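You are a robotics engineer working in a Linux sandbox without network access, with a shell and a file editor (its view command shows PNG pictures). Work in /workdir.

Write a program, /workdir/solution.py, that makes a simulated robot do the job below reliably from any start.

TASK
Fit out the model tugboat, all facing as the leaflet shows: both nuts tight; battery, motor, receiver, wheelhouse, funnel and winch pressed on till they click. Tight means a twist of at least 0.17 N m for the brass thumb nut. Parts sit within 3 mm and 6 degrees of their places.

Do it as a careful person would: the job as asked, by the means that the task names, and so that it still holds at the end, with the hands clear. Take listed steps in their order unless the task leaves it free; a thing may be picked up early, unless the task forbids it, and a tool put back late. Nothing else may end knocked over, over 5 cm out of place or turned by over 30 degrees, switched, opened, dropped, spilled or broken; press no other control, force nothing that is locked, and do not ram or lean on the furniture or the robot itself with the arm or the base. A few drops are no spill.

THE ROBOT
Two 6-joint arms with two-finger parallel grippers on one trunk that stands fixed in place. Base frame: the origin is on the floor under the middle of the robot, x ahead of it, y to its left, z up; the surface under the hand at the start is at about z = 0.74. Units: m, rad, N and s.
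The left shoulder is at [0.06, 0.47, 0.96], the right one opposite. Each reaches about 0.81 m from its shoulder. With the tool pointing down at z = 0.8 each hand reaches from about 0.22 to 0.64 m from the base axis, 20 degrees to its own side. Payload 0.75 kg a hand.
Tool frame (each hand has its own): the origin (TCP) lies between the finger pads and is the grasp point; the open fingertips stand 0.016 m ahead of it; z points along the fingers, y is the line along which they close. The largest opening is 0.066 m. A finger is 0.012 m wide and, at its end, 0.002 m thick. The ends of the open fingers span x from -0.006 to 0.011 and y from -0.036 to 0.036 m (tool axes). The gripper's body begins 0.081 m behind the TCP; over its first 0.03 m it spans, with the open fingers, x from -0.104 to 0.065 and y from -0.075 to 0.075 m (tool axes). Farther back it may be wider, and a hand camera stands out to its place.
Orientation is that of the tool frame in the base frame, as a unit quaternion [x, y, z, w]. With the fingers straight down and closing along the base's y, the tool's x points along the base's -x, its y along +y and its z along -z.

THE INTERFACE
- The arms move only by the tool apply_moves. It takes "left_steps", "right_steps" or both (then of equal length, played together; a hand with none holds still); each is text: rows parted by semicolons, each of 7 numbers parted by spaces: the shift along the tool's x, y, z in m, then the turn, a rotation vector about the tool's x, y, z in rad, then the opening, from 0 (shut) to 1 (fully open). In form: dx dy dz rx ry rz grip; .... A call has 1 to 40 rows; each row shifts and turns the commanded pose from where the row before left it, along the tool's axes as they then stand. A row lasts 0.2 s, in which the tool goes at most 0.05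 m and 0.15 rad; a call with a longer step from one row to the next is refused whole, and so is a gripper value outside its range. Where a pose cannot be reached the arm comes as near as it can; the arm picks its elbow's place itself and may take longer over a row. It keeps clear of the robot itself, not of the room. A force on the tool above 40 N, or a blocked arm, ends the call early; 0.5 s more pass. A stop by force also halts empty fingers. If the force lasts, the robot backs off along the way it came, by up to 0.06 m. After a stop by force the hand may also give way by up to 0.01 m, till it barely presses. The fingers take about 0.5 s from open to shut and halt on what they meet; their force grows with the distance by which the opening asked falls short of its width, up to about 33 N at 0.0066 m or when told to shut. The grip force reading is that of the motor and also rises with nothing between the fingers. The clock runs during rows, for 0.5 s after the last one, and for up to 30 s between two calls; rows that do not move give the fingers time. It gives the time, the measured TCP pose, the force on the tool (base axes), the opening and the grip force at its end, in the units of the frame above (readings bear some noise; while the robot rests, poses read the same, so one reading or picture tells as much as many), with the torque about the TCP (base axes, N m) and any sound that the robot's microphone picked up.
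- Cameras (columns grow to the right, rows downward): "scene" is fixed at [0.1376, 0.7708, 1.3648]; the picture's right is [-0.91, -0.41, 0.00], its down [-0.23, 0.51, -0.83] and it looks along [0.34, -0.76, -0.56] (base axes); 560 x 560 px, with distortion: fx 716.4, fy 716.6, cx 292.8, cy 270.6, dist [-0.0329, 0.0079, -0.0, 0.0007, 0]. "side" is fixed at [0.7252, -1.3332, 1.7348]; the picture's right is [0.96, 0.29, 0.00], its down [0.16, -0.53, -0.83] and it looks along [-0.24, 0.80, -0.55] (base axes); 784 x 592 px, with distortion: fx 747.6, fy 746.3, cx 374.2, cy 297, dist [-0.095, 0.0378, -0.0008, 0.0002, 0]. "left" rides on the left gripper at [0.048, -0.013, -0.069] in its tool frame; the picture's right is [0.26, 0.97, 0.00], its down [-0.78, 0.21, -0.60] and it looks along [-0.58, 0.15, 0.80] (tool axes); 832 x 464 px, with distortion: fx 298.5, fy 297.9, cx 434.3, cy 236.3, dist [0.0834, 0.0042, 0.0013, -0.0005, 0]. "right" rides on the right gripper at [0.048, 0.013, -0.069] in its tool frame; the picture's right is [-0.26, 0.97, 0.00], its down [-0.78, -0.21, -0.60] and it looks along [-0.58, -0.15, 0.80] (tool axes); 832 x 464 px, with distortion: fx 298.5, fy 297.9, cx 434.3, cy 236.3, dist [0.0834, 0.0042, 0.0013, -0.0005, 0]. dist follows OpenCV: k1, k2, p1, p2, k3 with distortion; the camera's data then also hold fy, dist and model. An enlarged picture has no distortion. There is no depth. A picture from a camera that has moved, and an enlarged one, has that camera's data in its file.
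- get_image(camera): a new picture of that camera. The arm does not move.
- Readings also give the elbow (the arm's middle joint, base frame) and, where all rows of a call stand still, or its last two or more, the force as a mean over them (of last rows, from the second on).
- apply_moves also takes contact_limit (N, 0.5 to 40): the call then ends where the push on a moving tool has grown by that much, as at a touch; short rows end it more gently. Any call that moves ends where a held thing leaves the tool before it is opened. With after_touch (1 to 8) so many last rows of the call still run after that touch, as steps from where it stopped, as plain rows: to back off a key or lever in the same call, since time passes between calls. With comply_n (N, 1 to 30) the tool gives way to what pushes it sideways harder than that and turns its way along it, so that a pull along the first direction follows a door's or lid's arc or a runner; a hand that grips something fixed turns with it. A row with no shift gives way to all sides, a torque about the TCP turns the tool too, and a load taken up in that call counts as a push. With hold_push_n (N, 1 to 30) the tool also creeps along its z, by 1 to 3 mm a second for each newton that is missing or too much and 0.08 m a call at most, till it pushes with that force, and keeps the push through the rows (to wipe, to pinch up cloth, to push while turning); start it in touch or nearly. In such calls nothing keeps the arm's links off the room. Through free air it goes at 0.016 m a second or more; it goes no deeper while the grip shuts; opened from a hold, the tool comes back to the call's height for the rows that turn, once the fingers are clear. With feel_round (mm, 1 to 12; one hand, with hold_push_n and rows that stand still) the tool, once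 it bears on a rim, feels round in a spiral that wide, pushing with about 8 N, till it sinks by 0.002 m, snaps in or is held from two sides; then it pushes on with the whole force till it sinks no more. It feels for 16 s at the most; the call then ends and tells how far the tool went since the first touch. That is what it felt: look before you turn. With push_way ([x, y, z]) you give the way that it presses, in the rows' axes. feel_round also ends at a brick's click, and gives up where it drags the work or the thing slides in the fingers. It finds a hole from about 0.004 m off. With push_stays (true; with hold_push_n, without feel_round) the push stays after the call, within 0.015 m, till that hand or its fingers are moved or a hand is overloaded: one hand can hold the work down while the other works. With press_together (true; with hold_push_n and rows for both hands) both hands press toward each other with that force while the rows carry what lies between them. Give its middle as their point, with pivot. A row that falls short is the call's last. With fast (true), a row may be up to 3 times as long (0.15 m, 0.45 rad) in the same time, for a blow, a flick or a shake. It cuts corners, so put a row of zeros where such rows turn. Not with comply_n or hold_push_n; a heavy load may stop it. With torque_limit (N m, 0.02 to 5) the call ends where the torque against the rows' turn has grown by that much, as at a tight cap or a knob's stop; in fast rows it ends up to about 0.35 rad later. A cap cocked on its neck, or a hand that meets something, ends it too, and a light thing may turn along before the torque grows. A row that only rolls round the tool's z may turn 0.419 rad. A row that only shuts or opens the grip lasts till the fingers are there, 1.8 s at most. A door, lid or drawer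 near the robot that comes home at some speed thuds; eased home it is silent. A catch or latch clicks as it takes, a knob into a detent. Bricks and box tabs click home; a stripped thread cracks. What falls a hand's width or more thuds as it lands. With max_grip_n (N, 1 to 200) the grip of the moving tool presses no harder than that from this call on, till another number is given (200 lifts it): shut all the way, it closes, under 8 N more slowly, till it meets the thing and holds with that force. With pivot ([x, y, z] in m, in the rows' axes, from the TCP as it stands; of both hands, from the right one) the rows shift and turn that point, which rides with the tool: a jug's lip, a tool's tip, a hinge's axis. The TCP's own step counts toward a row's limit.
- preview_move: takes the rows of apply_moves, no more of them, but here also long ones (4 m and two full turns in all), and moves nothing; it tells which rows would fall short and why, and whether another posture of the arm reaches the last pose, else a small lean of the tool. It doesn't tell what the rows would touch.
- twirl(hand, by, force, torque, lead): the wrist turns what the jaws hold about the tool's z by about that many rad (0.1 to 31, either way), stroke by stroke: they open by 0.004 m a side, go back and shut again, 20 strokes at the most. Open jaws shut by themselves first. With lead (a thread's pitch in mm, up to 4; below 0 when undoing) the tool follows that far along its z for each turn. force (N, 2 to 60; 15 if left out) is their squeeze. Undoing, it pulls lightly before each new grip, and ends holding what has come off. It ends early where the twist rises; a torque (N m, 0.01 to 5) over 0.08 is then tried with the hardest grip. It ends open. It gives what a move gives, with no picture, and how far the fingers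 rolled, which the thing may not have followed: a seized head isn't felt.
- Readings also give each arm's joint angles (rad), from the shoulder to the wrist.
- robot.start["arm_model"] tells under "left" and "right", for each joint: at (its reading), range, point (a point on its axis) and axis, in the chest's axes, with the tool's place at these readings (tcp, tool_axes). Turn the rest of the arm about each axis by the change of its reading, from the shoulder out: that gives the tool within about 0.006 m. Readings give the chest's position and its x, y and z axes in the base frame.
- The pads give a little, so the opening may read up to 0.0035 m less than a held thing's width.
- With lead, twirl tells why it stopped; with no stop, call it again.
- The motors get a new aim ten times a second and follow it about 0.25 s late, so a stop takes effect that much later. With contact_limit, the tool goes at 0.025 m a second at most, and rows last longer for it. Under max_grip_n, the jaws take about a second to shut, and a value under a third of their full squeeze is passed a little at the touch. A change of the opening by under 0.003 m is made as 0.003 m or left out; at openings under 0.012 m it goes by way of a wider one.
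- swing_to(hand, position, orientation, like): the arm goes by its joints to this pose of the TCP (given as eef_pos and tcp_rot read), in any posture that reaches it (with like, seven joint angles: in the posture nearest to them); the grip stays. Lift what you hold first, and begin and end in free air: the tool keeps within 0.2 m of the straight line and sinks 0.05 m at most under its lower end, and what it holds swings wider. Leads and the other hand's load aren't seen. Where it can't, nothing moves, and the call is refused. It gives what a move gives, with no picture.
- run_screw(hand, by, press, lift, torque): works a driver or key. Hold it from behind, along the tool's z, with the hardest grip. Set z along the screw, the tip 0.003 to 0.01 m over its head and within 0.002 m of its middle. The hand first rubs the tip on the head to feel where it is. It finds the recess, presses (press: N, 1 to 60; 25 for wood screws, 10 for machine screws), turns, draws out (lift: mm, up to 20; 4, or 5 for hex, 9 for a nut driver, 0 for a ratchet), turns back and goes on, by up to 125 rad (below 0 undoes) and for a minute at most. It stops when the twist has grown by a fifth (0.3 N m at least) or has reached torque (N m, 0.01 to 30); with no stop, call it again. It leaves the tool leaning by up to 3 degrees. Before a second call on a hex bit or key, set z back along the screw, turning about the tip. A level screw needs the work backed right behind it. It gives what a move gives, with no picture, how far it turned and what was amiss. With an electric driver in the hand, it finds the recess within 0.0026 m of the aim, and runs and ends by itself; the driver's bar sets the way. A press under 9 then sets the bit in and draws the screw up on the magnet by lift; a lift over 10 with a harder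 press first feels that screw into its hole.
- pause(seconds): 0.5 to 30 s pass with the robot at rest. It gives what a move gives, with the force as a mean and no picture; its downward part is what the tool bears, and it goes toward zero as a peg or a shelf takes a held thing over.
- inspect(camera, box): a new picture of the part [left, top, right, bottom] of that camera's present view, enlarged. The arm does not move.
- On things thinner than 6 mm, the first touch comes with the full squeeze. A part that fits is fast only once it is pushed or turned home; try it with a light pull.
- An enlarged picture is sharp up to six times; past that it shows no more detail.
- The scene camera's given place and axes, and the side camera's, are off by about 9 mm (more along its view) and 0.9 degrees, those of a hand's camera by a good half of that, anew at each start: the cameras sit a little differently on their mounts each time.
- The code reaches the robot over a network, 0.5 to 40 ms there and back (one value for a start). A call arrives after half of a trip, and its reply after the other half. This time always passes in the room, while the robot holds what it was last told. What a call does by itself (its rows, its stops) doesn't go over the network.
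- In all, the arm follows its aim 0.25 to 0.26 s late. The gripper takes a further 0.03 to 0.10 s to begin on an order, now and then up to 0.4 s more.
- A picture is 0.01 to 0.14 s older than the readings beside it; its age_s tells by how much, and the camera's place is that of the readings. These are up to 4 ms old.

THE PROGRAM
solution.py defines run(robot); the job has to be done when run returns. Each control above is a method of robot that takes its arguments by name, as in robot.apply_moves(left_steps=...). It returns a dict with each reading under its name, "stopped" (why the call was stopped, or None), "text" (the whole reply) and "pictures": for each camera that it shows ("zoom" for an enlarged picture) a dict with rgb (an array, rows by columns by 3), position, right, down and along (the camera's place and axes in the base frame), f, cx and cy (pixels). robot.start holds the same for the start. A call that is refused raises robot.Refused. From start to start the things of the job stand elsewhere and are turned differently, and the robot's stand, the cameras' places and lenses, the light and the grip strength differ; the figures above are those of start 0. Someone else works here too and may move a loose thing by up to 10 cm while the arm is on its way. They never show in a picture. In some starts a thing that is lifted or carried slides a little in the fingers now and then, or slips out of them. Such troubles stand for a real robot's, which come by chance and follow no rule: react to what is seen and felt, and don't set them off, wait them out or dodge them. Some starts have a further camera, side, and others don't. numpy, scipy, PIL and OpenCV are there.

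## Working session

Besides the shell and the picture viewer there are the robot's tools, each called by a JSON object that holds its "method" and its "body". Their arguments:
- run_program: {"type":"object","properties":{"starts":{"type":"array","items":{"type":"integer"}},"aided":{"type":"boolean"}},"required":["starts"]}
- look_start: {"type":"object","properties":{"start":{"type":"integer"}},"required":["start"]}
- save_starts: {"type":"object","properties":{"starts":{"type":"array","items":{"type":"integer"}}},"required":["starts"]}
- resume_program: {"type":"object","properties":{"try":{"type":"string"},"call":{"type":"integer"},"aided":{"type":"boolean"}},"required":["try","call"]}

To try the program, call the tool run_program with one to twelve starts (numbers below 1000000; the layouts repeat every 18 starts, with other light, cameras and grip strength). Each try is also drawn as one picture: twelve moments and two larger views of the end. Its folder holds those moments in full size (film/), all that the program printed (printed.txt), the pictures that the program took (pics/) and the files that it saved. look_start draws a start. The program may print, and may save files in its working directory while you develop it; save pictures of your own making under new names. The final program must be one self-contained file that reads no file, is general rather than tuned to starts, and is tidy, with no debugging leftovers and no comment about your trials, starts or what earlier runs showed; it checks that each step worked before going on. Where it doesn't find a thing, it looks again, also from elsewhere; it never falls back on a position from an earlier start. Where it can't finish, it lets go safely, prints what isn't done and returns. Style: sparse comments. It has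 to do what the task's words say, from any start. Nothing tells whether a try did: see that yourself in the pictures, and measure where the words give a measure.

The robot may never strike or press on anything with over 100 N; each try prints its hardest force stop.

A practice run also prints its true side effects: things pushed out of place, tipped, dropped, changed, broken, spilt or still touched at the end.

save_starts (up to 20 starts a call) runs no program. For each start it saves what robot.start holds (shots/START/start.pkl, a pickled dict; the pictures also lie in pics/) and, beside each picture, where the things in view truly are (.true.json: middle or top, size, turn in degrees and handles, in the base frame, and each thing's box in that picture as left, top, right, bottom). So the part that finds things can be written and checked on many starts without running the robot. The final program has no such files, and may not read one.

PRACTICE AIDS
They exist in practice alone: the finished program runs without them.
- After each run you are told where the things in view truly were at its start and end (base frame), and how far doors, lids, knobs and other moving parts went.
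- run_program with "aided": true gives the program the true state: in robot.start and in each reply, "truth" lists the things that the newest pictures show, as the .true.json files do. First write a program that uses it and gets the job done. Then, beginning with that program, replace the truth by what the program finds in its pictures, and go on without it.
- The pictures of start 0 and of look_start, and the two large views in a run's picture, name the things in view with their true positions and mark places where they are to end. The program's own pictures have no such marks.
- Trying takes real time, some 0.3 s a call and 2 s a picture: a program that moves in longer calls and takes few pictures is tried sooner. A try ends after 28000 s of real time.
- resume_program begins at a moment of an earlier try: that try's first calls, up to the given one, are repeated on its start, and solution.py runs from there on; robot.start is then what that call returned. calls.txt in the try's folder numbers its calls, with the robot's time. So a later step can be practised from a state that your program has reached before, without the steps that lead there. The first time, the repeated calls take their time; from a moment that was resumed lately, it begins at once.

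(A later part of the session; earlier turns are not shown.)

```bash
cd /workdir; ls; wc -l src/* dev/*; cat src/a_math.py src/b_model.py
```

```text
a1.py
a2.py
a3.py
a4.py
dev
leaf.py
m.py
pics
runs
shots
solution.py
src
start0
tab.py
v
     82 src/a_math.py
    329 src/b_model.py
     48 src/c_gripper.py
     95 src/d_chain.py
     88 src/e_calib.py
     71 src/f_boat.py
     55 src/g_parts.py
    139 src/h_arm.py
    102 src/i_find.py
     56 src/j_plan.py
     96 src/k_scene.py
     79 src/l_hands.py
      0 dev/__pycache__
     42 dev/cap.py
     54 dev/deckfit.py
     62 dev/exp.py
     38 dev/fingerfit.py
     46 dev/harness.py
     18 dev/hf2.py
     52 dev/hullfit.py
     40 dev/kfit.py
     45 dev/kin.py
     59 dev/lib.py
     58 dev/partfit.py
     25 dev/plot.py
     30 dev/sfm.py
      8 dev/t1.py
     48 dev/t2.py
     11 dev/t3.py
     29 dev/t4.py
     21 dev/t5.py
     25 dev/t6.py
     15 dev/t7.py
   1966 total
import functools
import itertools

import cv2
import numpy as np
from scipy.spatial import ConvexHull
from scipy.spatial.transform import Rotation

MM = 1e-3
DEG = np.pi / 180
UP = np.array([0.0, 0.0, 1.0])


# ---------------------------------------------------------------- poses

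def rot(v):
    return cv2.Rodrigues(np.asarray(v, float))[0]


def rotvec(R):
    return Rotation.from_matrix(R).as_rotvec()


def pose(R=None, p=(0, 0, 0)):
    T = np.eye(4)
    if R is not None:
        T[:3, :3] = R
    T[:3, 3] = p
    return T


def shift(x, y, z):
    return pose(None, (x, y, z))


def flat(p, yaw=0.0):
    return pose(rot(UP * yaw), p)


def inv(T):
    return pose(T[:3, :3].T, -T[:3, :3].T @ T[:3, 3])


def apply(T, P):
    return np.asarray(P) @ T[:3, :3].T + T[:3, 3]


def nudge(T, d):
    return T @ pose(rot(d[3:]), d[:3])


def gap(A, B):
    """The shift and turn, in A's axes, that lead from A to B."""
    D = inv(A) @ B
    return np.r_[D[:3, 3], rotvec(D[:3, :3])]


def skew(v):
    return np.array([[0, -v[2], v[1]], [v[2], 0, -v[0]], [-v[1], v[0], 0]])


def adjoint(T):
    """Carries a small motion given in T's axes over to the axes that T is given in."""
    R = T[:3, :3]
    return np.block([[R, skew(T[:3, 3]) @ R], [np.zeros((3, 3)), R]])


def yaw_of(T):
    return np.arctan2(T[1, 0] - T[0, 1], T[0, 0] + T[1, 1])


def wrap(a):
    return (a + np.pi) % (2 * np.pi) - np.pi


def norm(v):
    return np.linalg.norm(v, axis=-1)


def spread(*sigmas):
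    """Covariance of a pose from three deviations in mm and three in degrees."""
    return np.diag(np.square(np.array(sigmas) * [MM, MM, MM, DEG, DEG, DEG]))


# ---------------------------------------------------------------- shapes

TABLE_GREY, DARK, BLACK, FLOOR = (135, 135, 140), (30, 30, 28), (48, 48, 52), (218, 216, 205)
FRAME, BRASS, STEEL, LEAD = (160, 160, 155), (195, 140, 25), (170, 165, 158), (122, 122, 126)
GREEN, CREAM, WHITE, WOOD = (88, 128, 98), (245, 232, 195), (232, 225, 208), (150, 100, 52)
RED, YELLOW, BLUE, ORANGE = (185, 42, 38), (222, 178, 28), (52, 84, 185), (200, 105, 45)
ROPE, HULL_RED, LINING, DOOR = (205, 165, 105), (160, 58, 52), (235, 215, 175), (80, 45, 28)


def box(x0, x1, y0, y1, z0, z1, bevel=0.0):
    corners = np.array(list(itertools.product((x0, x1), (y0, y1), (z0, z1))), float)
    if not bevel:
        return corners
    inward = np.sign(corners.mean(0) - corners) * bevel
    return np.vstack([corners + inward * (1 - axis) for axis in np.eye(3)])


def circle(centre, r, axis=2, n=24):
    a = np.arange(n) * 2 * np.pi / n
    return np.roll(np.c_[r * np.cos(a), r * np.sin(a), 0 * a], axis + 1, 1) + centre


def lathe(centre, profile, axis=2, n=24):
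    return np.vstack([circle(np.eye(3)[axis] * h + centre, r, axis, n) for r, h in profile])


def block(x0, x1, width, z0, z1, bevel):
    return np.vstack([box(x0, x1, -width, width, z0, z1 - bevel),
                      box(x0 + bevel, x1 - bevel, bevel - width, width - bevel, z1, z1)[::2]])


def roller(z, r, a, b, bevel, axis, n=24):
    return lathe((0, 0, z), [(r - bevel, a), (r, a + bevel), (r, b - bevel), (r - bevel, b)], axis, n)


def drum(r, z0, z1):
    return lathe((0, 0, 0), [(r, z0), (r, z1)], n=32)


def level(outline, z):
    return np.c_[outline, np.full(len(outline), z)]


def paint(colour, *solids):
    return [(s, colour) for s in solids]


class Model:
    """Coloured convex solids and closed lines on them, given in mm. Blanks have no edges of their own."""

    skin = 0.0

    def __init__(self, solids=(), lines=(), blanks=()):
        self.solids = [points * MM for points, _ in (*solids, *blanks)]
        self.facets, tones, ends, faces = [], [], [], []
        count = 0
        for k, (points, colour) in enumerate((*solids, *blanks)):
            hull = ConvexHull(points * MM)
            eq = hull.equations
            self.facets.append(eq[np.unique(np.round(eq, 6), axis=0, return_index=True)[1]])
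            tones.append(np.log(np.outer(0.72 + 0.28 * self.facets[-1][:, 2], colour) + 24))
            if k >= len(solids):
                continue
            for f, side in itertools.product(range(len(eq)), range(3)):
                g = hull.neighbors[f, side]
                if f < g and eq[f, :3] @ eq[g, :3] < 0.9995:
                    ends.append(np.delete(hull.simplices[f], side) + count)
                    faces.append((eq[f, :3], eq[g, :3]))
            count += len(points)
        for line in lines:
            n = len(line)
            for i in range(n if n > 2 else 1):
                ends.append((count + i, count + (i + 1) % n))
                faces.append(np.zeros((2, 3)))
            count += n
        self.points = np.vstack([*(s for s, _ in solids), *lines, np.zeros((0, 3))]) * MM
        self.ends = np.array(ends, int).reshape(-1, 2)
        self.faces = np.array(faces).reshape(-1, 2, 3)
        self.smooth = (self.faces[:, 0] * self.faces[:, 1]).sum(1) > 0.8
        self.planes = np.vstack(self.facets).astype(np.float32)
        self.first = np.cumsum([0, *map(len, self.facets[:-1])])
        self.tones = np.vstack(tones)
        self.low = np.array([s.min(0) for s in self.solids])
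        self.high = np.array([s.max(0) for s in self.solids])

    def entry(self, eye, P, skin=0.0):
        """How far along the way from eye to each of P (1 at P) the model is met, and on which face."""
        best, face = np.full(len(P), np.inf), np.zeros(len(P), int)
        way = P - eye
        with np.errstate(divide='ignore', invalid='ignore'):
            enter, leave = 0, np.inf
            for axis, step in enumerate((1 / way.T).astype(np.float32)):
                a = (self.low[:, axis, None] - skin - eye[axis]).astype(np.float32) * step
                b = (self.high[:, axis, None] + skin - eye[axis]).astype(np.float32) * step
                enter, leave = np.maximum(enter, np.minimum(a, b)), np.minimum(leave, np.maximum(a, b))
            near = enter <= leave
            for k in np.flatnonzero(near.any(1)):
                rays = np.flatnonzero(near[k])
                planes = self.facets[k]
                slope = way[rays] @ planes[:, :3].T
                t = (skin - planes[:, :3] @ eye - planes[:, 3]) / slope
                front = np.where(slope < 0, t, 0)
                enter = front.max(1)
                hit = (enter < np.where(slope >= 0, t, np.inf).min(1)) & (enter < best[rays])
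                best[rays[hit]], face[rays[hit]] = enter[hit], self.first[k] + front[hit].argmax(1)
        return best, face

    def relief(self):
        """Level distances from the model and all that it overhangs, for each mm of height."""
        corner = np.r_[self.low.min(0)[:2] - 25 * MM, 0]
        size = ((self.high.max(0) - corner) / MM).astype(int) + [26, 26, 2]
        P = corner + level(np.indices(size[:2]).reshape(2, -1).T, 0) * MM
        height = (200 * (1 - self.entry(UP * 200, P)[0])).reshape(size[:2])
        layers = [cv2.distanceTransform(np.uint8(height < z * MM), cv2.DIST_L2, 5) for z in range(size[2])]
        return corner, (np.minimum(np.dstack(layers), 25) - 0.5) * MM

    def room(self, P):
        corner, grid = self.relief
        cell = np.clip(np.round((P - corner) / MM).astype(int), 0, np.array(grid.shape) - 1)
        return grid[cell[..., 0], cell[..., 1], cell[..., 2]]


# ---------------------------------------------------------------- pictures

class View:
    def __init__(self, picture):
        self.rgb = np.ascontiguousarray(picture['rgb'])
        self.size = np.array(self.rgb.shape[1::-1])
        self.focal = np.array([picture['f'], picture.get('fy', picture['f'])])
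        self.centre = np.array([picture['cx'], picture['cy']]) - 0.5
        self.dist = np.array(picture.get('dist', np.zeros(5)), float)
        axes = np.array([picture['right'], picture['down'], picture['along']]).T
        self.given = pose(Rotation.from_matrix(axes).as_matrix(), picture['position'])
        self.tone = np.log(self.rgb.astype(np.float32) + 24)
        self.blurs, self.fields = {}, {}

    def project(self, X):
        z = np.maximum(X[..., 2], 1e-3)
        x, y = np.clip(X[..., 0] / z, -3, 3), np.clip(X[..., 1] / z, -3, 3)
        k1, k2, p1, p2, k3 = self.dist
        r = x * x + y * y
        g = 1 + r * (k1 + r * (k2 + r * k3))
        uv = np.stack([x * g + 2 * p1 * x * y + p2 * (r + 2 * x * x),
                       y * g + 2 * p2 * x * y + p1 * (r + 2 * y * y)], -1)
        return uv * self.focal + self.centre

    def rays(self, uv):
        uv = (np.asarray(uv, float).reshape(-1, 1, 2) - self.centre) / self.focal
        xy = cv2.undistortPoints(uv, np.eye(3), self.dist)[:, 0]
        return np.c_[xy, np.ones(len(xy))]

    def inside(self, uv, border=3):
        return ((uv > border) & (uv < self.size - 1 - border)).all(-1)

    def blurred(self, sigma):
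        if sigma not in self.blurs:
            self.blurs[sigma] = cv2.GaussianBlur(self.tone, (0, 0), sigma)
        return self.blurs[sigma]

    def field(self, sigma):
        """Edges as vectors of doubled angle, of length near 1 where they are distinct."""
        if 0 not in self.fields:
            tone = self.blurred(1.2)
            gx = cv2.Sobel(tone, cv2.CV_32F, 1, 0, scale=1 / 8)
            gy = cv2.Sobel(tone, cv2.CV_32F, 0, 1, scale=1 / 8)
            xx, yy, xy = (gx * gx).sum(2), (gy * gy).sum(2), (gx * gy).sum(2)
            self.fields[0] = np.dstack([xx - yy, 2 * xy]) / (xx + yy + 0.035 ** 2)[..., None]
        if sigma not in self.fields:
            self.fields[sigma] = cv2.GaussianBlur(self.fields[0], (0, 0), sigma) * max(1, sigma / 1.6)
        return self.fields[sigma]


def sample(image, uv):
    """Values of an image at points of any array shape."""
    flat_uv = uv.reshape(-1, 2).astype(np.float32)
    padded = np.resize(flat_uv, (len(flat_uv) // 512 + 1, 512, 2))
    out = cv2.remap(image, padded, None, cv2.INTER_LINEAR, borderMode=cv2.BORDER_REPLICATE)
    return out.reshape(-1, *image.shape[2:])[:len(flat_uv)].reshape(*uv.shape[:-1], *image.shape[2:])


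def cast(things, X):
    """What the camera's rays through X meet first: depth as a share of X, tone, normal, index."""
    depth, index = np.full(len(X), np.inf), np.full(len(X), -1)
    tone, normal = np.tile(np.log(np.add(TABLE_GREY, 24)), (len(X), 1)), np.zeros((len(X), 3))
    for k, (model, T) in enumerate(things):
        back = inv(T)
        t, face = model.entry(back[:3, 3], apply(back, X), model.skin if k else 0)
        hit = t < depth
        depth[hit], index[hit], tone[hit] = t[hit], k, model.tones[face[hit]]
        normal[hit] = model.planes[face[hit], :3] @ T[:3, :3].T
    return depth, tone, normal, index


class Outline:
    """Points along the edges of a model that a view shows, with the change of tone due across each.
    T is the model's pose in the camera's axes; others are further (model, pose) pairs in sight."""

    def __init__(self, model, view, T, others=(), pitch=6.0, border=3):
        self.view = view
        a, b = model.points[model.ends[:, 0]], model.points[model.ends[:, 1]]
        facing = np.einsum('efk,ek->ef', model.faces, inv(T)[:3, 3] - a) >= 0
        shown = np.where(model.smooth, facing[:, 0] != facing[:, 1], facing.any(1))
        length = norm(view.project(apply(T, a)) - view.project(apply(T, b)))
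        total = np.cumsum(np.minimum(length, 3000) * shown / pitch)
        marks = np.arange(0.5, total[-1])
        self.edge = np.searchsorted(total, marks)
        self.t = (total[self.edge] - marks) / np.diff(total, prepend=0)[self.edge]
        self.P = b[self.edge] + (a - b)[self.edge] * self.t[:, None]
        self.along = ((b - a) / norm(b - a)[:, None])[self.edge]
        self.step = np.zeros_like(self.P)
        X = apply(T, self.P)
        self.keep(view.inside(view.project(X), border) & (X[:, 2] > 0.02))
        X = apply(T, self.P)
        across = np.cross(self.along @ T[:3, :3].T, X)
        across *= (0.8 * X[:, 2] / view.focal[0] / (norm(across) + 1e-12))[:, None]
        depth, tone, normal, index = (v.reshape(2, len(X), *v.shape[1:]) for v in
                                      cast([(model, T), *others], np.vstack([X - across, X + across])))
        self.step = (tone[1] - tone[0]) * np.where((index < 0).any(0), 0.6, 1)[:, None]
        near = 1 - 3 / view.focal[0] - 0.3 * MM / X[:, 2]
        free = (depth.max(0) > near) & ((depth > near) | (index == 0)).all(0)
        seam = (norm(self.step) < 1e-3) & (norm(normal[0] - normal[1]) < 0.3) & (index[0] == index[1])
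        self.keep(free & ~seam & (index == 0).any(0))

    def keep(self, which):
        self.edge, self.t, self.P = self.edge[which], self.t[which], self.P[which]
        self.along, self.step = self.along[which], self.step[which]

    def place(self, T):
        uv = self.view.project(apply(T, self.P))
        d = self.view.project(apply(T, self.P + self.along * 1e-4)) - uv
        d /= norm(d)[:, None] + 1e-12
        return uv, d[:, ::-1] * [1, -1]

    def slopes(self, T, uv, normal):
        """Pixels that each point moves across its edge for a shift along the model's axes."""
        steps = self.view.project(apply(T, self.P[:, None] + np.eye(3) * 1e-5)) - uv[:, None]
        return np.einsum('nak,nk->na', steps, normal) / 1e-5

    def measure(self, uv, normal, reach):
        """Offsets and strengths of the edges found across each point."""
        step = max(1.0, reach / 12)
        s = np.arange(-np.ceil(reach / step) - 2, np.ceil(reach / step) + 3) * step
        tangent = normal[:, ::-1] * [1, -1]
        grid = (uv[:, None, None] + s[:, None, None] * normal[:, None, None]
                + np.array([-2.0, 0, 2.0])[:, None] * tangent[:, None, None])
        profile = sample(self.view.blurred(0.8 if step < 1.5 else 1.6), grid).mean(2)
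        change = profile[:, 2:] - profile[:, :-2]
        g = norm(change) * self.view.inside(grid[:, 1:-1, 1], 1)
        due = norm(self.step)[:, None]
        agree = np.einsum('nsc,nc->ns', change, self.step) / (norm(change) * due + 1e-9)
        trust = 1 - np.minimum(due / 0.35, 0.95) * np.clip(0.6 - agree, 0, 1)
        left, mid, right = g[:, :-2], g[:, 1:-1], g[:, 2:]
        peak = (mid > left) & (mid >= right)
        offset = s[2:-2] + step * np.where(peak, (left - right) / (2 * (left + right - 2 * mid) - 1e-9), 0)
        return offset, peak * trust[:, 1:-1] * mid ** 2 / (mid ** 2 + 0.09 ** 2)


def associate(offset, strength, moved, sigma):
    """Residual and weight of each point, from the likeliest of its edges."""
    r = offset - moved[:, None]
    likely = strength / (1 + (r / sigma) ** 2) ** 2
    best = likely.argmax(1)[:, None]
    return np.take_along_axis(r, best, 1)[:, 0], np.take_along_axis(likely, best, 1)[:, 0]


class Fit:
    def __init__(self, T, info, support, count):
        self.T, self.info, self.support, self.count = T, info, support, count


def fit(model, views, T, cov, others=(), reaches=(12, 6, 3), prior=None):
    """Settles a model on the edges in views taken from one place."""
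    prior = T if prior is None else prior
    stiffness = np.linalg.inv(cov)
    info, support, count = np.zeros((6, 6)), 0.0, 0
    for reach in reaches:
        J, offset, strength = [], [], []
        for view in views:
            line = Outline(model, view, T, others)
            if len(line.P) < 4:
                continue
            uv, normal = line.place(T)
            g = line.slopes(T, uv, normal)
            J.append(np.c_[g, np.cross(line.P, g)])
            o, s = line.measure(uv, normal, reach)
            offset.append(o)
            strength.append(s)
        if not J:
            return Fit(T, np.zeros((6, 6)), 0.0, 0)
        J, offset, strength = np.vstack(J), np.vstack(offset), np.vstack(strength)
        d, away = np.zeros(6), gap(prior, T)
        for sigma in np.geomspace(reach * 0.7, max(reach * 0.25, 0.9), 8):
            r, w = associate(offset, strength, J @ d, sigma)
            scale = 1 / (8 * max(sigma, 1.0) ** 2)
            info = scale * (J.T * w) @ J
            d += np.linalg.solve(info + stiffness, scale * (J.T * w) @ r - stiffness @ (away + d))
        T = nudge(T, d)
        support, count = associate(offset, strength, J @ d, 2.0)[1].mean(), len(J)
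    return Fit(T, info, support, count)


def slide(model, view, T, radius, others=(), turns=(0,), scales=(1,), sigma=2.5, keep=3):
    """The best places for a model's outline as the camera swivels and rolls: (score, pose) pairs."""
    line = Outline(model, view, T, others, pitch=7.0, border=-radius / 2)
    if len(line.P) < 6:
        return []
    line.keep(np.unique(np.linspace(0, len(line.P) - 1, 260).astype(int)))
    middle = apply(T, line.P).mean(0)
    sight = middle / norm(middle)
    step = max(1, int(sigma))
    ticks = np.arange(-(int(radius) // step), int(radius) // step + 1) * step
    pad = int(2 * radius) + 40
    field = cv2.copyMakeBorder(view.field(sigma), pad, pad, pad, pad, cv2.BORDER_CONSTANT)
    found = []
    for turn, scale in itertools.product(turns, scales):
        S = pose(rot(sight * turn), middle * (scale - 1)) @ T
        uv, n = line.place(S)
        doubled = np.c_[n[:, 0] ** 2 - n[:, 1] ** 2, 2 * n[:, 0] * n[:, 1]].astype(np.float32)
        corner = np.clip(np.round(uv).astype(int) + pad + ticks[0], 0, view.size + 2 * pad - 2 * ticks[-1] - 1)
        span = 2 * ticks[-1] + 1
        score = sum(field[v:v + span:step, u:u + span:step] @ w for (u, v), w in zip(corner, doubled)) / len(uv)
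        peaks = np.argwhere(score >= cv2.dilate(score, np.ones((5, 5))))
        for i, j in peaks[np.argsort(-score[tuple(peaks.T)])[:keep]]:
            aim = view.rays(view.project(middle) + [ticks[j], ticks[i]])[0]
            found.append((score[i, j], pose(rot(np.cross(sight, aim / norm(aim)))) @ S))
    return sorted(found, key=lambda f: -f[0])[:keep]wc: dev/__pycache__: Is a directory
```

```bash
cd /workdir; cat src/c_gripper.py src/d_chain.py src/e_calib.py
```

```text
# ---------------------------------------------------------------- the gripper (tool axes, mm)

TIP = np.array([2.5, 0.0, 16.0]) * MM


def finger_section(z):
    d = 16 - z
    return np.array([(x, y, z) for x in (-2.53 - 0.3562 * d, 7.53 + 0.1942 * d)
                     for y in (0.098 * d, min(1.8 + 0.454 * d, 26))])


def finger_solids(width):
    one = [np.vstack([finger_section(16), finger_section(-34)]),
           np.vstack([finger_section(-34), finger_section(-46)]),
           np.vstack([finger_section(-46), box(-28, 24, 6, 26, -76, -56)]),
           lathe((17.5, 0, -54), [(11, 6), (11, 26)], axis=1, n=12)]
    return [(s + [0, width / MM / 2, 0]) * [1, side, 1] for side in (1, -1) for s in one]


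@functools.lru_cache(32)
def fingers(width):
    """The fingers as the hand's camera sees them."""
    solids = finger_solids(width)
    lines = [wedge[[i, j]] for wedge in solids[::4] for i, j in ((0, 4), (2, 6), (3, 7), (0, 2), (2, 3))]
    model = Model(lines=lines, blanks=paint(DARK, *solids))
    model.skin = 0.5 * MM
    return model


def surface(solid, spacing):
    points = []
    for a, b, c in solid[ConvexHull(solid).simplices]:
        n = int(max(norm(a - b), norm(a - c), norm(b - c)) / spacing) + 1
        points += [a + ((b - a) * i + (c - a) * j) / n for i in range(n + 1) for j in range(n + 1 - i)]
    points = np.vstack([solid, points])
    return points[np.unique(np.round(points / spacing), axis=0, return_index=True)[1]]


FINGER_POINTS = np.vstack([surface(s, 5 if k == 0 else 10) for k, s in enumerate(finger_solids(0)[:4])]) * MM
BODY_POINTS = np.vstack([surface(s, 18) for s in (box(-22, 22, -75, 75, -104, -81), box(40, 70, -28, 28, -104, -58),
                                                  box(-115, 60, -35, 35, -140, -100), drum(35, -235, -140))]) * MM


def hand_points(width):
    one = FINGER_POINTS + [0, width / 2, 0]
    return np.vstack([one, one * [1, -1, 1], BODY_POINTS])


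# ---------------------------------------------------------------- arm geometry

def turns_about(axis, angle):
    i, j = (axis + 1) % 3, (axis + 2) % 3
    R = np.zeros((*np.shape(angle), 3, 3))
    R[..., axis, axis] = 1
    R[..., i, i] = R[..., j, j] = np.cos(angle)
    R[..., j, i] = np.sin(angle)
    R[..., i, j] = -np.sin(angle)
    return R


class Chain:
    """Waist, shoulder, elbow, forearm roll, wrist bend and wrist roll; all at 0, the arm lies along x."""

    AXES = (2, 1, 1, 0, 1, 0)
    MARGINS = np.array([0.1, 0.015, 0.1, 0.15, 0.12, 0.15])
    TOOL = np.array([[0.0, 0, 1], [0, 1, 0], [-1, 0, 0]])

    def __init__(self, model, chest):
        moving = np.ptp(model['range'], axis=1) > 0.1
        point, axis, at, limits = (np.array(model[k])[moving] for k in ('point', 'axis', 'at', 'range'))
        self.shoulder = point[1] + chest
        self.links = np.array([0, norm(point[2] - point[1]), norm(point[4] - point[2]), 0,
                               norm(model['tcp'] - point[4]), 0])
        self.reach = self.links[1] + self.links[2] - 0.011
        q = self.angles(pose(np.array(model['tool_axes']).T, np.add(model['tcp'], chest)))
        sense = np.sign((self.frames(q)[1] * axis).sum(1))
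        limits = np.sort(q[:, None] + sense[:, None] * (limits - at[:, None]))
        limits[5] -= 2 * np.pi * np.round(limits[5].mean() / (2 * np.pi))
        self.limits = limits

    def frames(self, q):
        """The tool's pose, and each joint's axis and place."""
        R, p, axes, places = np.eye(3), self.shoulder, [], []
        for k, axis in enumerate(self.AXES):
            R = R @ turns_about(axis, q[..., k])
            axes.append(R[..., axis])
            places.append(p + 0 * axes[-1])
            p = p + R[..., 0] * self.links[k]
        T = np.tile(np.eye(4), (*q.shape[:-1], 1, 1))
        T[..., :3, :3], T[..., :3, 3] = R @ self.TOOL, p
        return T, np.stack(axes, -2), np.stack(places, -2)

    def tool(self, q):
        return self.frames(q)[0]

    def slopes(self, q):
        """The tool's motion in its own axes for a turn of each joint."""
        T, axes, places = self.frames(q)
        return np.c_[np.cross(axes, T[:3, 3] - places) @ T[:3, :3], axes @ T[:3, :3]].T

    def angles(self, T):
        """Joint angles with the elbow up and the wrist bent down; a straight arm where T is too far."""
        a, b = self.links[1:3]
        w = T[..., :3, 3] - T[..., :3, 2] * self.links[4] - self.shoulder
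        d = np.clip(norm(w), 0.05, a + b - 1e-9)
        waist = np.arctan2(w[..., 1], w[..., 0])
        shoulder = np.arctan2(-w[..., 2], norm(w[..., :2])) - np.arccos((a * a + d * d - b * b) / (2 * a * d))
        elbow = np.arccos((d * d - a * a - b * b) / (2 * a * b))
        M = turns_about(1, -shoulder - elbow) @ turns_about(2, -waist) @ T[..., :3, :3] @ self.TOOL.T
        return np.stack([waist, shoulder, elbow, np.arctan2(M[..., 1, 0], -M[..., 2, 0]),
                         np.arccos(np.clip(M[..., 0, 0], -1, 1)), np.arctan2(M[..., 0, 1], M[..., 0, 2])], -1)

    def slack(self, T):
        """How far the wrist stays inside its reach."""
        return self.reach - norm(T[..., :3, 3] - T[..., :3, 2] * self.links[4] - self.shoulder)

    def allows(self, T):
        q = self.angles(T)
        inside = (q > self.limits[:, 0] + self.MARGINS) & (q < self.limits[:, 1] - self.MARGINS)
        return (self.slack(T) >= 0) & inside.all(-1)

    def within(self, T):
        """Poses drawn in, on the level, as far as the reach demands."""
        w = T[..., :3, 3] - T[..., :3, 2] * self.links[4] - self.shoulder
        room = np.sqrt(np.maximum((self.reach + 0.005) ** 2 - w[..., 2] ** 2, 0.01))
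        T = T.copy()
        T[..., :2, 3] -= w[..., :2] * np.maximum(1 - room / norm(w[..., :2]), 0)[..., None]
        return T

    def between(self, A, B, s):
        """Poses on a straight way from A to B on which the wrist rolls within its range."""
        T = A + s[:, None, None] * (B - A)
        T[:, :3, 2] /= norm(T[:, :3, 2])[:, None]
        q = self.angles(self.within(T))
        q[:, 5] = (1 - s) * self.angles(A)[5] + s * self.angles(B)[5]
        return self.tool(q)

    def loads(self, q):
        """Rough torques of the hand's weight on the three wrist joints."""
        T, axes, places = self.frames(q)
        return axes[3:] @ np.cross(apply(T, (-0.005, 0, -0.11)) - places[4], -8 * UP)


class Calibration:
    """Joint offsets, wrist play and camera mount of one arm: where its hand truly is."""

    PRIOR = np.r_[0.02, 0.01, 0.01, [0.045] * 3, [0.002] * 3, [5 * MM] * 3, [0.6 * DEG] * 3]

    def __init__(self, chain, mount):
        self.chain, self.nominal = chain, mount
        self.x = np.zeros(15)
        self.cov = np.diag(self.PRIOR ** 2)

    @property
    def mount(self):
        return nudge(self.nominal, self.x[9:])

    def lean(self, q):
        return np.tanh(self.chain.loads(q) / 0.03)

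    def error(self, q):
        return self.x[:6] + np.r_[0, 0, 0, self.x[6:9] * self.lean(q)]

    def tool(self, q):
        return self.chain.tool(q + self.error(q))

    def reading_for(self, T):
        q = self.chain.angles(T)
        return q - self.error(q - self.x[:6])

    def slopes(self, q):
        """The camera's motion in its own axes for a change of each parameter."""
        J = adjoint(inv(self.mount)) @ self.chain.slopes(q + self.error(q))
        return np.c_[J, J[:, 3:] * self.lean(q), np.eye(6)]


SHAKE = spread(0.3, 0.3, 0.3, 0.08, 0.08, 0.08)
PLANAR = [0, 1, 5]


class Sighting:
    """A fitted pose, in the camera's axes, of a thing on the table or (place None) of the fingers."""

    def __init__(self, calibration, q, place, found):
        self.calibration, self.q, self.place, self.T = calibration, q, place, found.T
        A = adjoint(inv(found.T))
        self.weight = np.linalg.solve(np.eye(6) + found.info @ A @ SHAKE @ A.T, found.info)


class Place:
    """Where a thing lay for as long as nothing touched it."""

    def __init__(self, T):
        self.T, self.cov = T, spread(60, 60, 2, 0.3, 0.3, 20)


def adjust(calibrations, sightings):
    """Fits the arms' calibrations and the things' places to all sightings together."""
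    places = list(dict.fromkeys(s.place for s in sightings if s.place))
    at = {c: 15 * i + np.arange(15) for i, c in enumerate(calibrations)}
    at.update({p: 15 * len(calibrations) + 3 * i + np.arange(3) for i, p in enumerate(places)})
    n = 15 * len(calibrations) + 3 * len(places)
    for step in range(5):
        A, b = np.eye(n) * 1.0, np.zeros(n)
        for c in calibrations:
            A[at[c], at[c]] = c.PRIOR ** -2
            b[at[c]] = -c.x / c.PRIOR ** 2
        for s in sightings:
            c = s.calibration
            if s.place:
                due = inv(c.tool(s.q) @ c.mount) @ s.place.T
                J = np.c_[-adjoint(inv(due)) @ c.slopes(s.q), np.eye(6)[:, PLANAR]]
                index = np.r_[at[c], at[s.place]]
            else:
                due = inv(c.mount)
                J, index = -adjoint(c.mount), at[c][9:]
            r = gap(due, s.T)
            s.misfit = r @ s.weight @ r
            W = s.weight / (1 + s.misfit / 16) if step > 1 else s.weight
            A[np.ix_(index, index)] += J.T @ W @ J
            b[index] += J.T @ W @ r
        cov = np.linalg.inv(A)
        d = cov @ b
        for c in calibrations:
            c.x, c.cov = c.x + d[at[c]], cov[np.ix_(at[c], at[c])]
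        for p in places:
            p.T = p.T @ flat(np.r_[d[at[p]][:2], 0], d[at[p]][2])
            p.cov = spread(0, 0, 0.5, 0.05, 0.05, 0)
            p.cov[np.ix_(PLANAR, PLANAR)] = cov[np.ix_(at[p], at[p])]
```

```bash
cd /workdir; cat src/f_boat.py src/g_parts.py src/h_arm.py
```

```text
# ---------------------------------------------------------------- the boat (mm, x toward the stern)

TABLE = 0.74
HALF_OUTLINE = np.array([(-168, 0), (-165.5, 6.3), (-158.3, 16.5), (-146.7, 27.7), (-132.9, 37.4), (-115.5, 45.9),
                         (-98.2, 51.4), (-75.3, 55.1), (-52.3, 56), (86.6, 56), (103, 54.6), (122.2, 48.9),
                         (137.1, 40.1), (148, 29.9), (156.6, 15.4), (159.2, 0)])
OUTLINE = np.vstack([HALF_OUTLINE, HALF_OUTLINE[-2:0:-1] * [1, -1]])
FLOOR_Z, RIM_Z, STUD_X, STUD_TOP, PLATE_Z, ROOF_Z = 38, 82, 125, 96, 3, 21


def inset(outline, d):
    t = np.roll(outline, -1, 0) - outline
    n = t[:, ::-1] * [1, -1] / norm(t)[:, None]
    m = n + np.roll(n, 1, 0)
    return outline + d * m / norm(m)[:, None]


def walls(*rings):
    return [np.vstack([level(ring[[k - 1, k]], z) for ring, z in rings]) for k in range(len(OUTLINE))]


def cradle(x, y, length, width, top, arm):
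    out = []
    for s in (-1, 1):
        out.append(box(x + s * length, x + s * (length + 2.9), y - width - 2.9, y + width + 2.9, FLOOR_Z, top))
        out += [box(x + s * (length - arm), x + s * length, y + r * width, y + r * (width + 2.9), FLOOR_Z, top)
                for r in (-1, 1)]
    return out


def key(x, length, width, foot, top, bevel=0.9):
    return np.vstack([box(x - length, x + length, -width, width, foot, top - bevel),
                      box(x - length + bevel, x + length - bevel, bevel - width, width - bevel, top, top)[::2]])


def peg(x, y, r, foot, top, bevel=0.9, n=24):
    return lathe((x, y, 0), [(r, foot), (r, top - bevel), (r - bevel, top)], n=n)


def hull_model():
    inner = inset(OUTLINE, 3.3)
    floor, bilge = inner * [0.95, 0.92], OUTLINE * [0.95, 0.92]
    under = inset(floor, -1)
    solids = paint(FRAME, *cradle(-37, 0, 28.5, 15.5, 41.8, 14.3), *cradle(95.1, 20, 12, 6.5, 45.7, 6))
    for s in (-1, 1):
        solids += paint(FRAME, *cradle(-28, s * 34, 22.5, 7.5, 42.8, 11.3))
        solids += paint(FLOOR, lathe((s * STUD_X, 0, 0), [(7, FLOOR_Z), (7, RIM_Z)]))
        solids += paint(STEEL, peg(s * STUD_X, 0, 3, RIM_Z, STUD_TOP, 1))
        solids += paint(BRASS, peg(-19, s * 6, 1.9, FLOOR_Z, 45.5, n=12))
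    solids += paint(BLACK, key(-91, 2.85, 8.85, FLOOR_Z, 43.7), key(37, 8.85, 4.85, FLOOR_Z, 43.7))
    solids += paint(BRASS, np.vstack([circle((72.8, 0, 50.1), 2.7, 0, 12), circle((115.4, 0, 38.2), 2.7, 0, 12)]))
    solids += paint(WOOD, box(-133, 128, -58, 58, 0, 9.2))
    blanks = paint(FLOOR, np.vstack([level(under, FLOOR_Z), level(floor, FLOOR_Z - 1)]))
    blanks += paint(HULL_RED, np.vstack([level(bilge, FLOOR_Z - 0.5), level(OUTLINE * [0.85, 0.6], 16)]))
    blanks += paint(BLACK, *walls((OUTLINE, RIM_Z), (inner, RIM_Z), (bilge, FLOOR_Z), (under, FLOOR_Z)))
    blanks += paint(LINING, *walls((inner, RIM_Z - 0.05), (floor, FLOOR_Z), (under, FLOOR_Z)))
    return Model(solids, [level(OUTLINE, RIM_Z), level(inner, RIM_Z), level(floor, FLOOR_Z)], blanks)


def deck_model():
    outer, inner = inset(OUTLINE, -0.4), inset(OUTLINE, 2.6)
    solids = paint(CREAM, box(-75, 69, -22, 22, PLATE_Z - 1, ROOF_Z), key(-51, 9.4, 6.3, ROOF_Z, 29, 0.2),
                   peg(3, 0, 4.3, ROOF_Z, 29, 0.2), key(49.3, 2.6, 7.6, ROOF_Z, 29, 0.2))
    for s in (-1, 1):
        solids += paint(DARK, *[lathe((x, 0, 14.4), [(2.7, s * 21), (2.7, s * 22.4)], 1, 12) for x in range(-58, 53, 22)])
        solids += paint(BLACK, lathe((s * STUD_X, 0, 0), [(3.25, PLATE_Z - 0.2), (3.25, PLATE_Z + 0.02)]))
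    blanks = paint(GREEN, np.vstack([level(outer, 0), level(outer, PLATE_Z)]))
    blanks += paint(BLACK, *walls((outer, PLATE_Z), (inner, PLATE_Z), (outer, 8.8), (inner, 8.8)))
    return Model(solids, [level(outer, 8.8), level(inner, 8.8), level(inner, PLATE_Z), level(outer, 0)], blanks)


# ---------------------------------------------------------------- the parts (mm, z from the foot)

def wheelhouse_solids():
    solids = paint(WHITE, box(-19, 19, -19, 19, 0, 32.3), block(-21.6, 21.6, 21.6, 32.3, 35, 1.5))
    solids += paint(BRASS, roller(39.2, 4.3, -15.7, -6.1, 0.6, 0, 12)) + paint(DOOR, box(18, 19.3, -6.1, 6.1, 1.7, 26.3))
    for c in (-11.5, 0, 11.5):
        solids += paint(DARK, box(-19.3, -18, c - 4.5, c + 4.5, 19.3, 28.6),
                        *(box(c - 4.5, c + 4.5, s * 18, s * 19.3, 19.3, 28.6) for s in (-1, 1)))
    return solids


class Kind:
    """A sort of part. Seats are places in the hull's axes; depth is how far it sinks into one.
    A grip is (way of closing in degrees, width, the contact's middle, height of the fingertips).
    Turns are the angles by which it may be turned and look the same."""

    def __init__(self, name, model, seats, depth, grips, turns=(0,), clicks=False):
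        self.name, self.model, self.depth, self.clicks = name, model, depth * MM, clicks
        self.seats = [shift(*np.multiply(seat, MM)) for seat in seats]
        self.grips, self.turns = grips, np.multiply(turns, DEG)
        self.round = len(turns) > 2
        self.height = model.high[:, 2].max()
        self.radius = norm(model.points[:, :2]).max()


HULL = Kind('hull', hull_model(), [], 0, [(90, 5, (x, y, 75), 67) for x in (-30, 0, 30) for y in (-53.6, 53.6)])
ANY_WAY, TOP_Z = range(0, 360, 15), RIM_Z + ROOF_Z
BAR = Kind('ballast bar', Model(paint(LEAD, block(-22, 22, 7, 0, 16, 1))),
           [(-28, 34, FLOOR_Z), (-28, -34, FLOOR_Z)], 4.8, [(0, 44, (0, 0, 11), 7.5), (90, 14, (0, 0, 10), 5)], (0, 180))
BATTERY = Kind('battery', Model(paint(YELLOW, block(-28, 28, 15, 0, 28.2, 4))
                                + paint(BLACK, block(12.8, 23.2, 15.15, 10.4, 28.35, 4))),
               [(-37, 0, FLOOR_Z)], 3.8, [(90, 30, (0, 0, 16), 8), (0, 56, (0, 0, 16), 8)], clicks=True)
MOTOR = Kind('motor', Model(paint(BLACK, box(-17, 17, -13, 13, 0, 11.3), roller(19, 10.3, -21, -17.5, 0.6, 0))
                            + paint(STEEL, roller(19, 12, -18, 18, 3, 0)) + paint(RED, roller(19, 4.05, 18, 31, 0.7, 0, 12))),
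             [(37, 0, FLOOR_Z)], 5.7, [(90, 26, (0, 0, 9), 4), (0, 52, (0, 0, 19), 9)], clicks=True)
SERVO = Kind('servo', Model(paint(BLUE, box(-11.5, 11.5, -6, 6, 0, 21.7), peg(5.5, 0, 4.8, 21.7, 27, 0.6))
                            + paint(WHITE, box(3, 8, -10, 10, 27, 29))),
             [(95.1, 20, FLOOR_Z)], 7.7, [(0, 23, (0, 0, 16), 11), (90, 12, (-6, 0, 15), 10)])
RECEIVER = Kind('receiver', Model(paint(RED, block(-11, 11, 16, 0, 15.6, 1.5)) + paint(BLACK, box(-5.9, 5.9, -9.9, 9.9, 15, 16))),
                [(-91, 0, FLOOR_Z)], 5.7, [(90, 32, (0, 0, 9), 4), (0, 22, (0, 0, 9), 4)], (0, 180), True)
DECK = Kind('deck', deck_model(), [(0, 0, RIM_Z)], STUD_TOP - RIM_Z, [(90, 44, (0, 0, 14), 7)])
NUT = Kind('thumb nut', Model(paint(BRASS, drum(12.5, 4, 16), drum(7, 0, 4)) + paint(DARK, drum(3.3, 15, 16.02))),
           [(-STUD_X, 0, RIM_Z + PLATE_Z), (STUD_X, 0, RIM_Z + PLATE_Z)], STUD_TOP - RIM_Z - PLATE_Z,
           [(90, 25, (0, 0, 10), 5)], ANY_WAY)
WHEELHOUSE = Kind('wheelhouse', Model(wheelhouse_solids()), [(-51, 0, TOP_Z)], 8,
                  [(90, 43.2, (0, 0, 33), 20), (0, 43.2, (0, 0, 33), 20)], clicks=True)
FUNNEL = Kind('funnel', Model([(drum(13, a, b), colour) for a, b, colour in
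                               ((0, 20, ORANGE), (20, 28, WHITE), (28, 34, ORANGE), (34, 42, BLACK))]),
              [(3, 0, TOP_Z)], 8, [(90, 26, (0, 0, 26), 18)], ANY_WAY, True)
WINCH = Kind('winch', Model(paint(BLACK, box(-10, 10, -14, 14, 0, 9.3), *(lathe((0, 0, 16.8), [(9, s * 9.5), (9, s * 11.5)], 1) for s in (-1, 1)))
                            + paint(ROPE, lathe((0, 0, 16.8), [(6, -9.5), (6, 9.5)], 1))),
             [(49.3, 0, TOP_Z)], 8, [(90, 28, (0, 0, 7), 3.5), (0, 20, (0, 0, 7), 3.5)], (0, 180), True)
KINDS = (BAR, BATTERY, MOTOR, SERVO, RECEIVER, DECK, NUT, WHEELHOUSE, FUNNEL, WINCH)


# ---------------------------------------------------------------- an arm

FULL_OPEN = 0.066
TRAVEL = TABLE + 0.22


def upright(p, yaw=0.0, pitch=0.0):
    """A tool pose with the fingers down; at yaw 0 the camera is on the robot's side and pitch > 0 lifts it."""
    return pose(rot(UP * yaw) @ np.diag([-1.0, 1, -1]) @ rot([0, pitch, 0]), p)


def raised(T, dz):
    return shift(0, 0, dz) @ T


def line(A, B, step=0.04, turn=0.12):
    d = gap(A, B)
    n = int(max(norm(d[:3]) / step, norm(d[3:]) / turn)) + 1
    return [nudge(A, d * (i + 1) / n) for i in range(n)]


class Arm:
    """Poses are true ones, except for read (what the motors tell) and aim (what they were told).
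    After a push or a stop the aim is adrift: known only roughly."""

    def __init__(self, robot, side):
        self.robot, self.side = robot, side
        self.chain = Chain(robot.start['arm_model'][side], robot.start['chest position'])
        self.note(robot.start)
        self.calibration = Calibration(self.chain, inv(self.read) @ View(robot.start['pictures'][side]).given)
        self.opening, self.held = self.width, None
        self.swing(raised(self.read, 0.01))

    def note(self, reply):
        self.reply = reply
        self.read = pose(Rotation.from_quat(reply[self.side + '_tcp_rot']).as_matrix(), reply[self.side + '_eef_pos'])
        self.q = self.chain.angles(self.read)
        self.width = reply[self.side + '_width']
        self.force = np.array(reply.get(self.side + '_mean force', reply[self.side + '_force']))

    @property
    def T(self):
        return self.calibration.tool(self.q)

    def reading_for(self, T):
        return self.chain.tool(self.calibration.reading_for(self.chain.within(T)))

    def aim_for(self, T):
        """The aim that brings the sinking hand to T."""
        read = self.reading_for(T)
        out = read[:2, 3] - self.chain.shoulder[:2]
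        return self.chain.within(shift(*(out * 0.004), 0.012 * norm(out)) @ read)

    def swing(self, aim):
        self.note(self.robot.swing_to(hand=self.side, position=aim[:3, 3].tolist(),
                                      orientation=Rotation.from_matrix(aim[:3, :3]).as_quat().tolist()))
        self.aim, self.adrift = aim, False

    def play(self, aims=(), rest=2, **options):
        """Leads the aim through poses; False if the robot stopped on the way."""
        rows = []
        for aim in aims:
            for T in line(self.aim, aim, 0.048, 0.145):
                rows.append(np.round(gap(self.aim, T), 6))
                self.aim = nudge(self.aim, rows[-1])
        rows += [np.zeros(6)] * rest
        grip = min(self.opening / FULL_OPEN, 1)
        for i in range(0, len(rows), 40):
            text = ';'.join(' '.join(f'{v:.6f}' for v in (*row, grip)) for row in rows[i:i + 40])
            self.note(self.robot.apply_moves(**{self.side + '_steps': text}, **options))
            if self.reply['stopped']:
                self.aim, self.adrift = self.read, True
                return False
        return True

    def travel(self, T, height=TRAVEL, rest=2):
        """Up, across and down to T."""
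        if self.adrift:
            self.play(self.chain.within(np.array(line(self.aim, raised(self.aim, max(height - self.aim[2, 3], 0))))))
            self.swing(self.chain.within(raised(self.read, 0.015)))
        goal = self.aim_for(T)
        A, B = (self.chain.within(raised(X, max(height - X[2, 3], 0))) for X in (self.aim, goal))
        turn = np.abs(self.chain.angles(A) - self.chain.angles(B)).max() + norm(A[:3, 2] - B[:3, 2])
        n = int(max(norm(A[:3, 3] - B[:3, 3]) / 0.04, turn / 0.13)) + 1
        way = [*line(self.aim, raised(self.aim, A[2, 3] - self.aim[2, 3])),
               *self.chain.between(A, B, np.arange(1, n + 1) / n), *line(raised(goal, B[2, 3] - goal[2, 3]), goal)]
        return self.play(self.chain.within(np.array(way)), rest)

    def step(self, T, drop, point):
        """Sinks by drop while a point of the hand moves over its place at T. The sticky elbow is spared."""
        now = self.T
        error = gap(now @ point, raised(T, apply(now, point[:3, 3])[2] - apply(T, point[:3, 3])[2]) @ point)
        J = adjoint(inv(point)) @ self.chain.slopes(self.q + self.calibration.x[:6])
        weight = np.linalg.inv(spread(0.4, 0.4, 0.4, 0.6, 0.6, 0.3))
        turn = np.linalg.solve(J.T @ weight @ J + np.diag([0, 0, 0.01 ** -2, 0, 0, 0]), J.T @ weight @ error)
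        aim = raised(self.chain.tool(self.chain.angles(self.aim) + 0.8 * turn), -drop)
        return self.play(line(self.aim, self.chain.within(aim), 0.008))

    def lower(self, T, point, tolerance=1.2 * MM):
        """Brings the hand down to T in shrinking steps."""
        for count in range(9):
            error = (self.T @ point - T @ point)[:3, 3]
            log('lower', np.round(error / MM, 1), np.round(gap(T, self.T)[3:] / DEG, 1))
            if error[2] < 1.2 * MM and (norm(error[:2]) < tolerance or count > 6):
                break
            if not self.step(T, max(error[2] * (0.55 if error[2] > 4 * MM else 0.9), 0), point):
                return False
        return True

    def unstick(self):
        """The aim at which the shoulder, having last sunk, is about to rise."""
        out = norm(self.read[:2, 3] - self.chain.shoulder[:2])
        return self.chain.tool(self.chain.angles(self.aim) - [0, 0.045 * out, 0.006, 0, 0, 0])

    def rise(self, height, speed=0.012):
        start = self.unstick()
        way = np.array([start, *line(start, raised(start, height), speed)])
        return self.play(self.chain.within(way))

    def push(self, force, aims=(), rest=2, **options):
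        """Bears straight down; tells whether something snapped home."""
        self.play(aims, rest, hold_push_n=force, push_way=np.round(-self.T[2, :3], 4).tolist(), **options)
        self.aim, self.adrift = self.read, True
        return 'snap' in self.reply['text']

    def open(self, opening, **options):
        self.opening = min(opening, FULL_OPEN)
        self.play(rest=3, **options)

    def picture(self, box=None):
        if box is None:
            view = View(self.robot.get_image(camera=self.side)['pictures'][self.side])
        else:
            view = View(self.robot.inspect(camera=self.side, box=[int(v) for v in box])['pictures']['zoom'])
        view.arm, view.width = self, self.width
        view.q = self.chain.angles(view.given @ inv(self.calibration.nominal))
        return view
```

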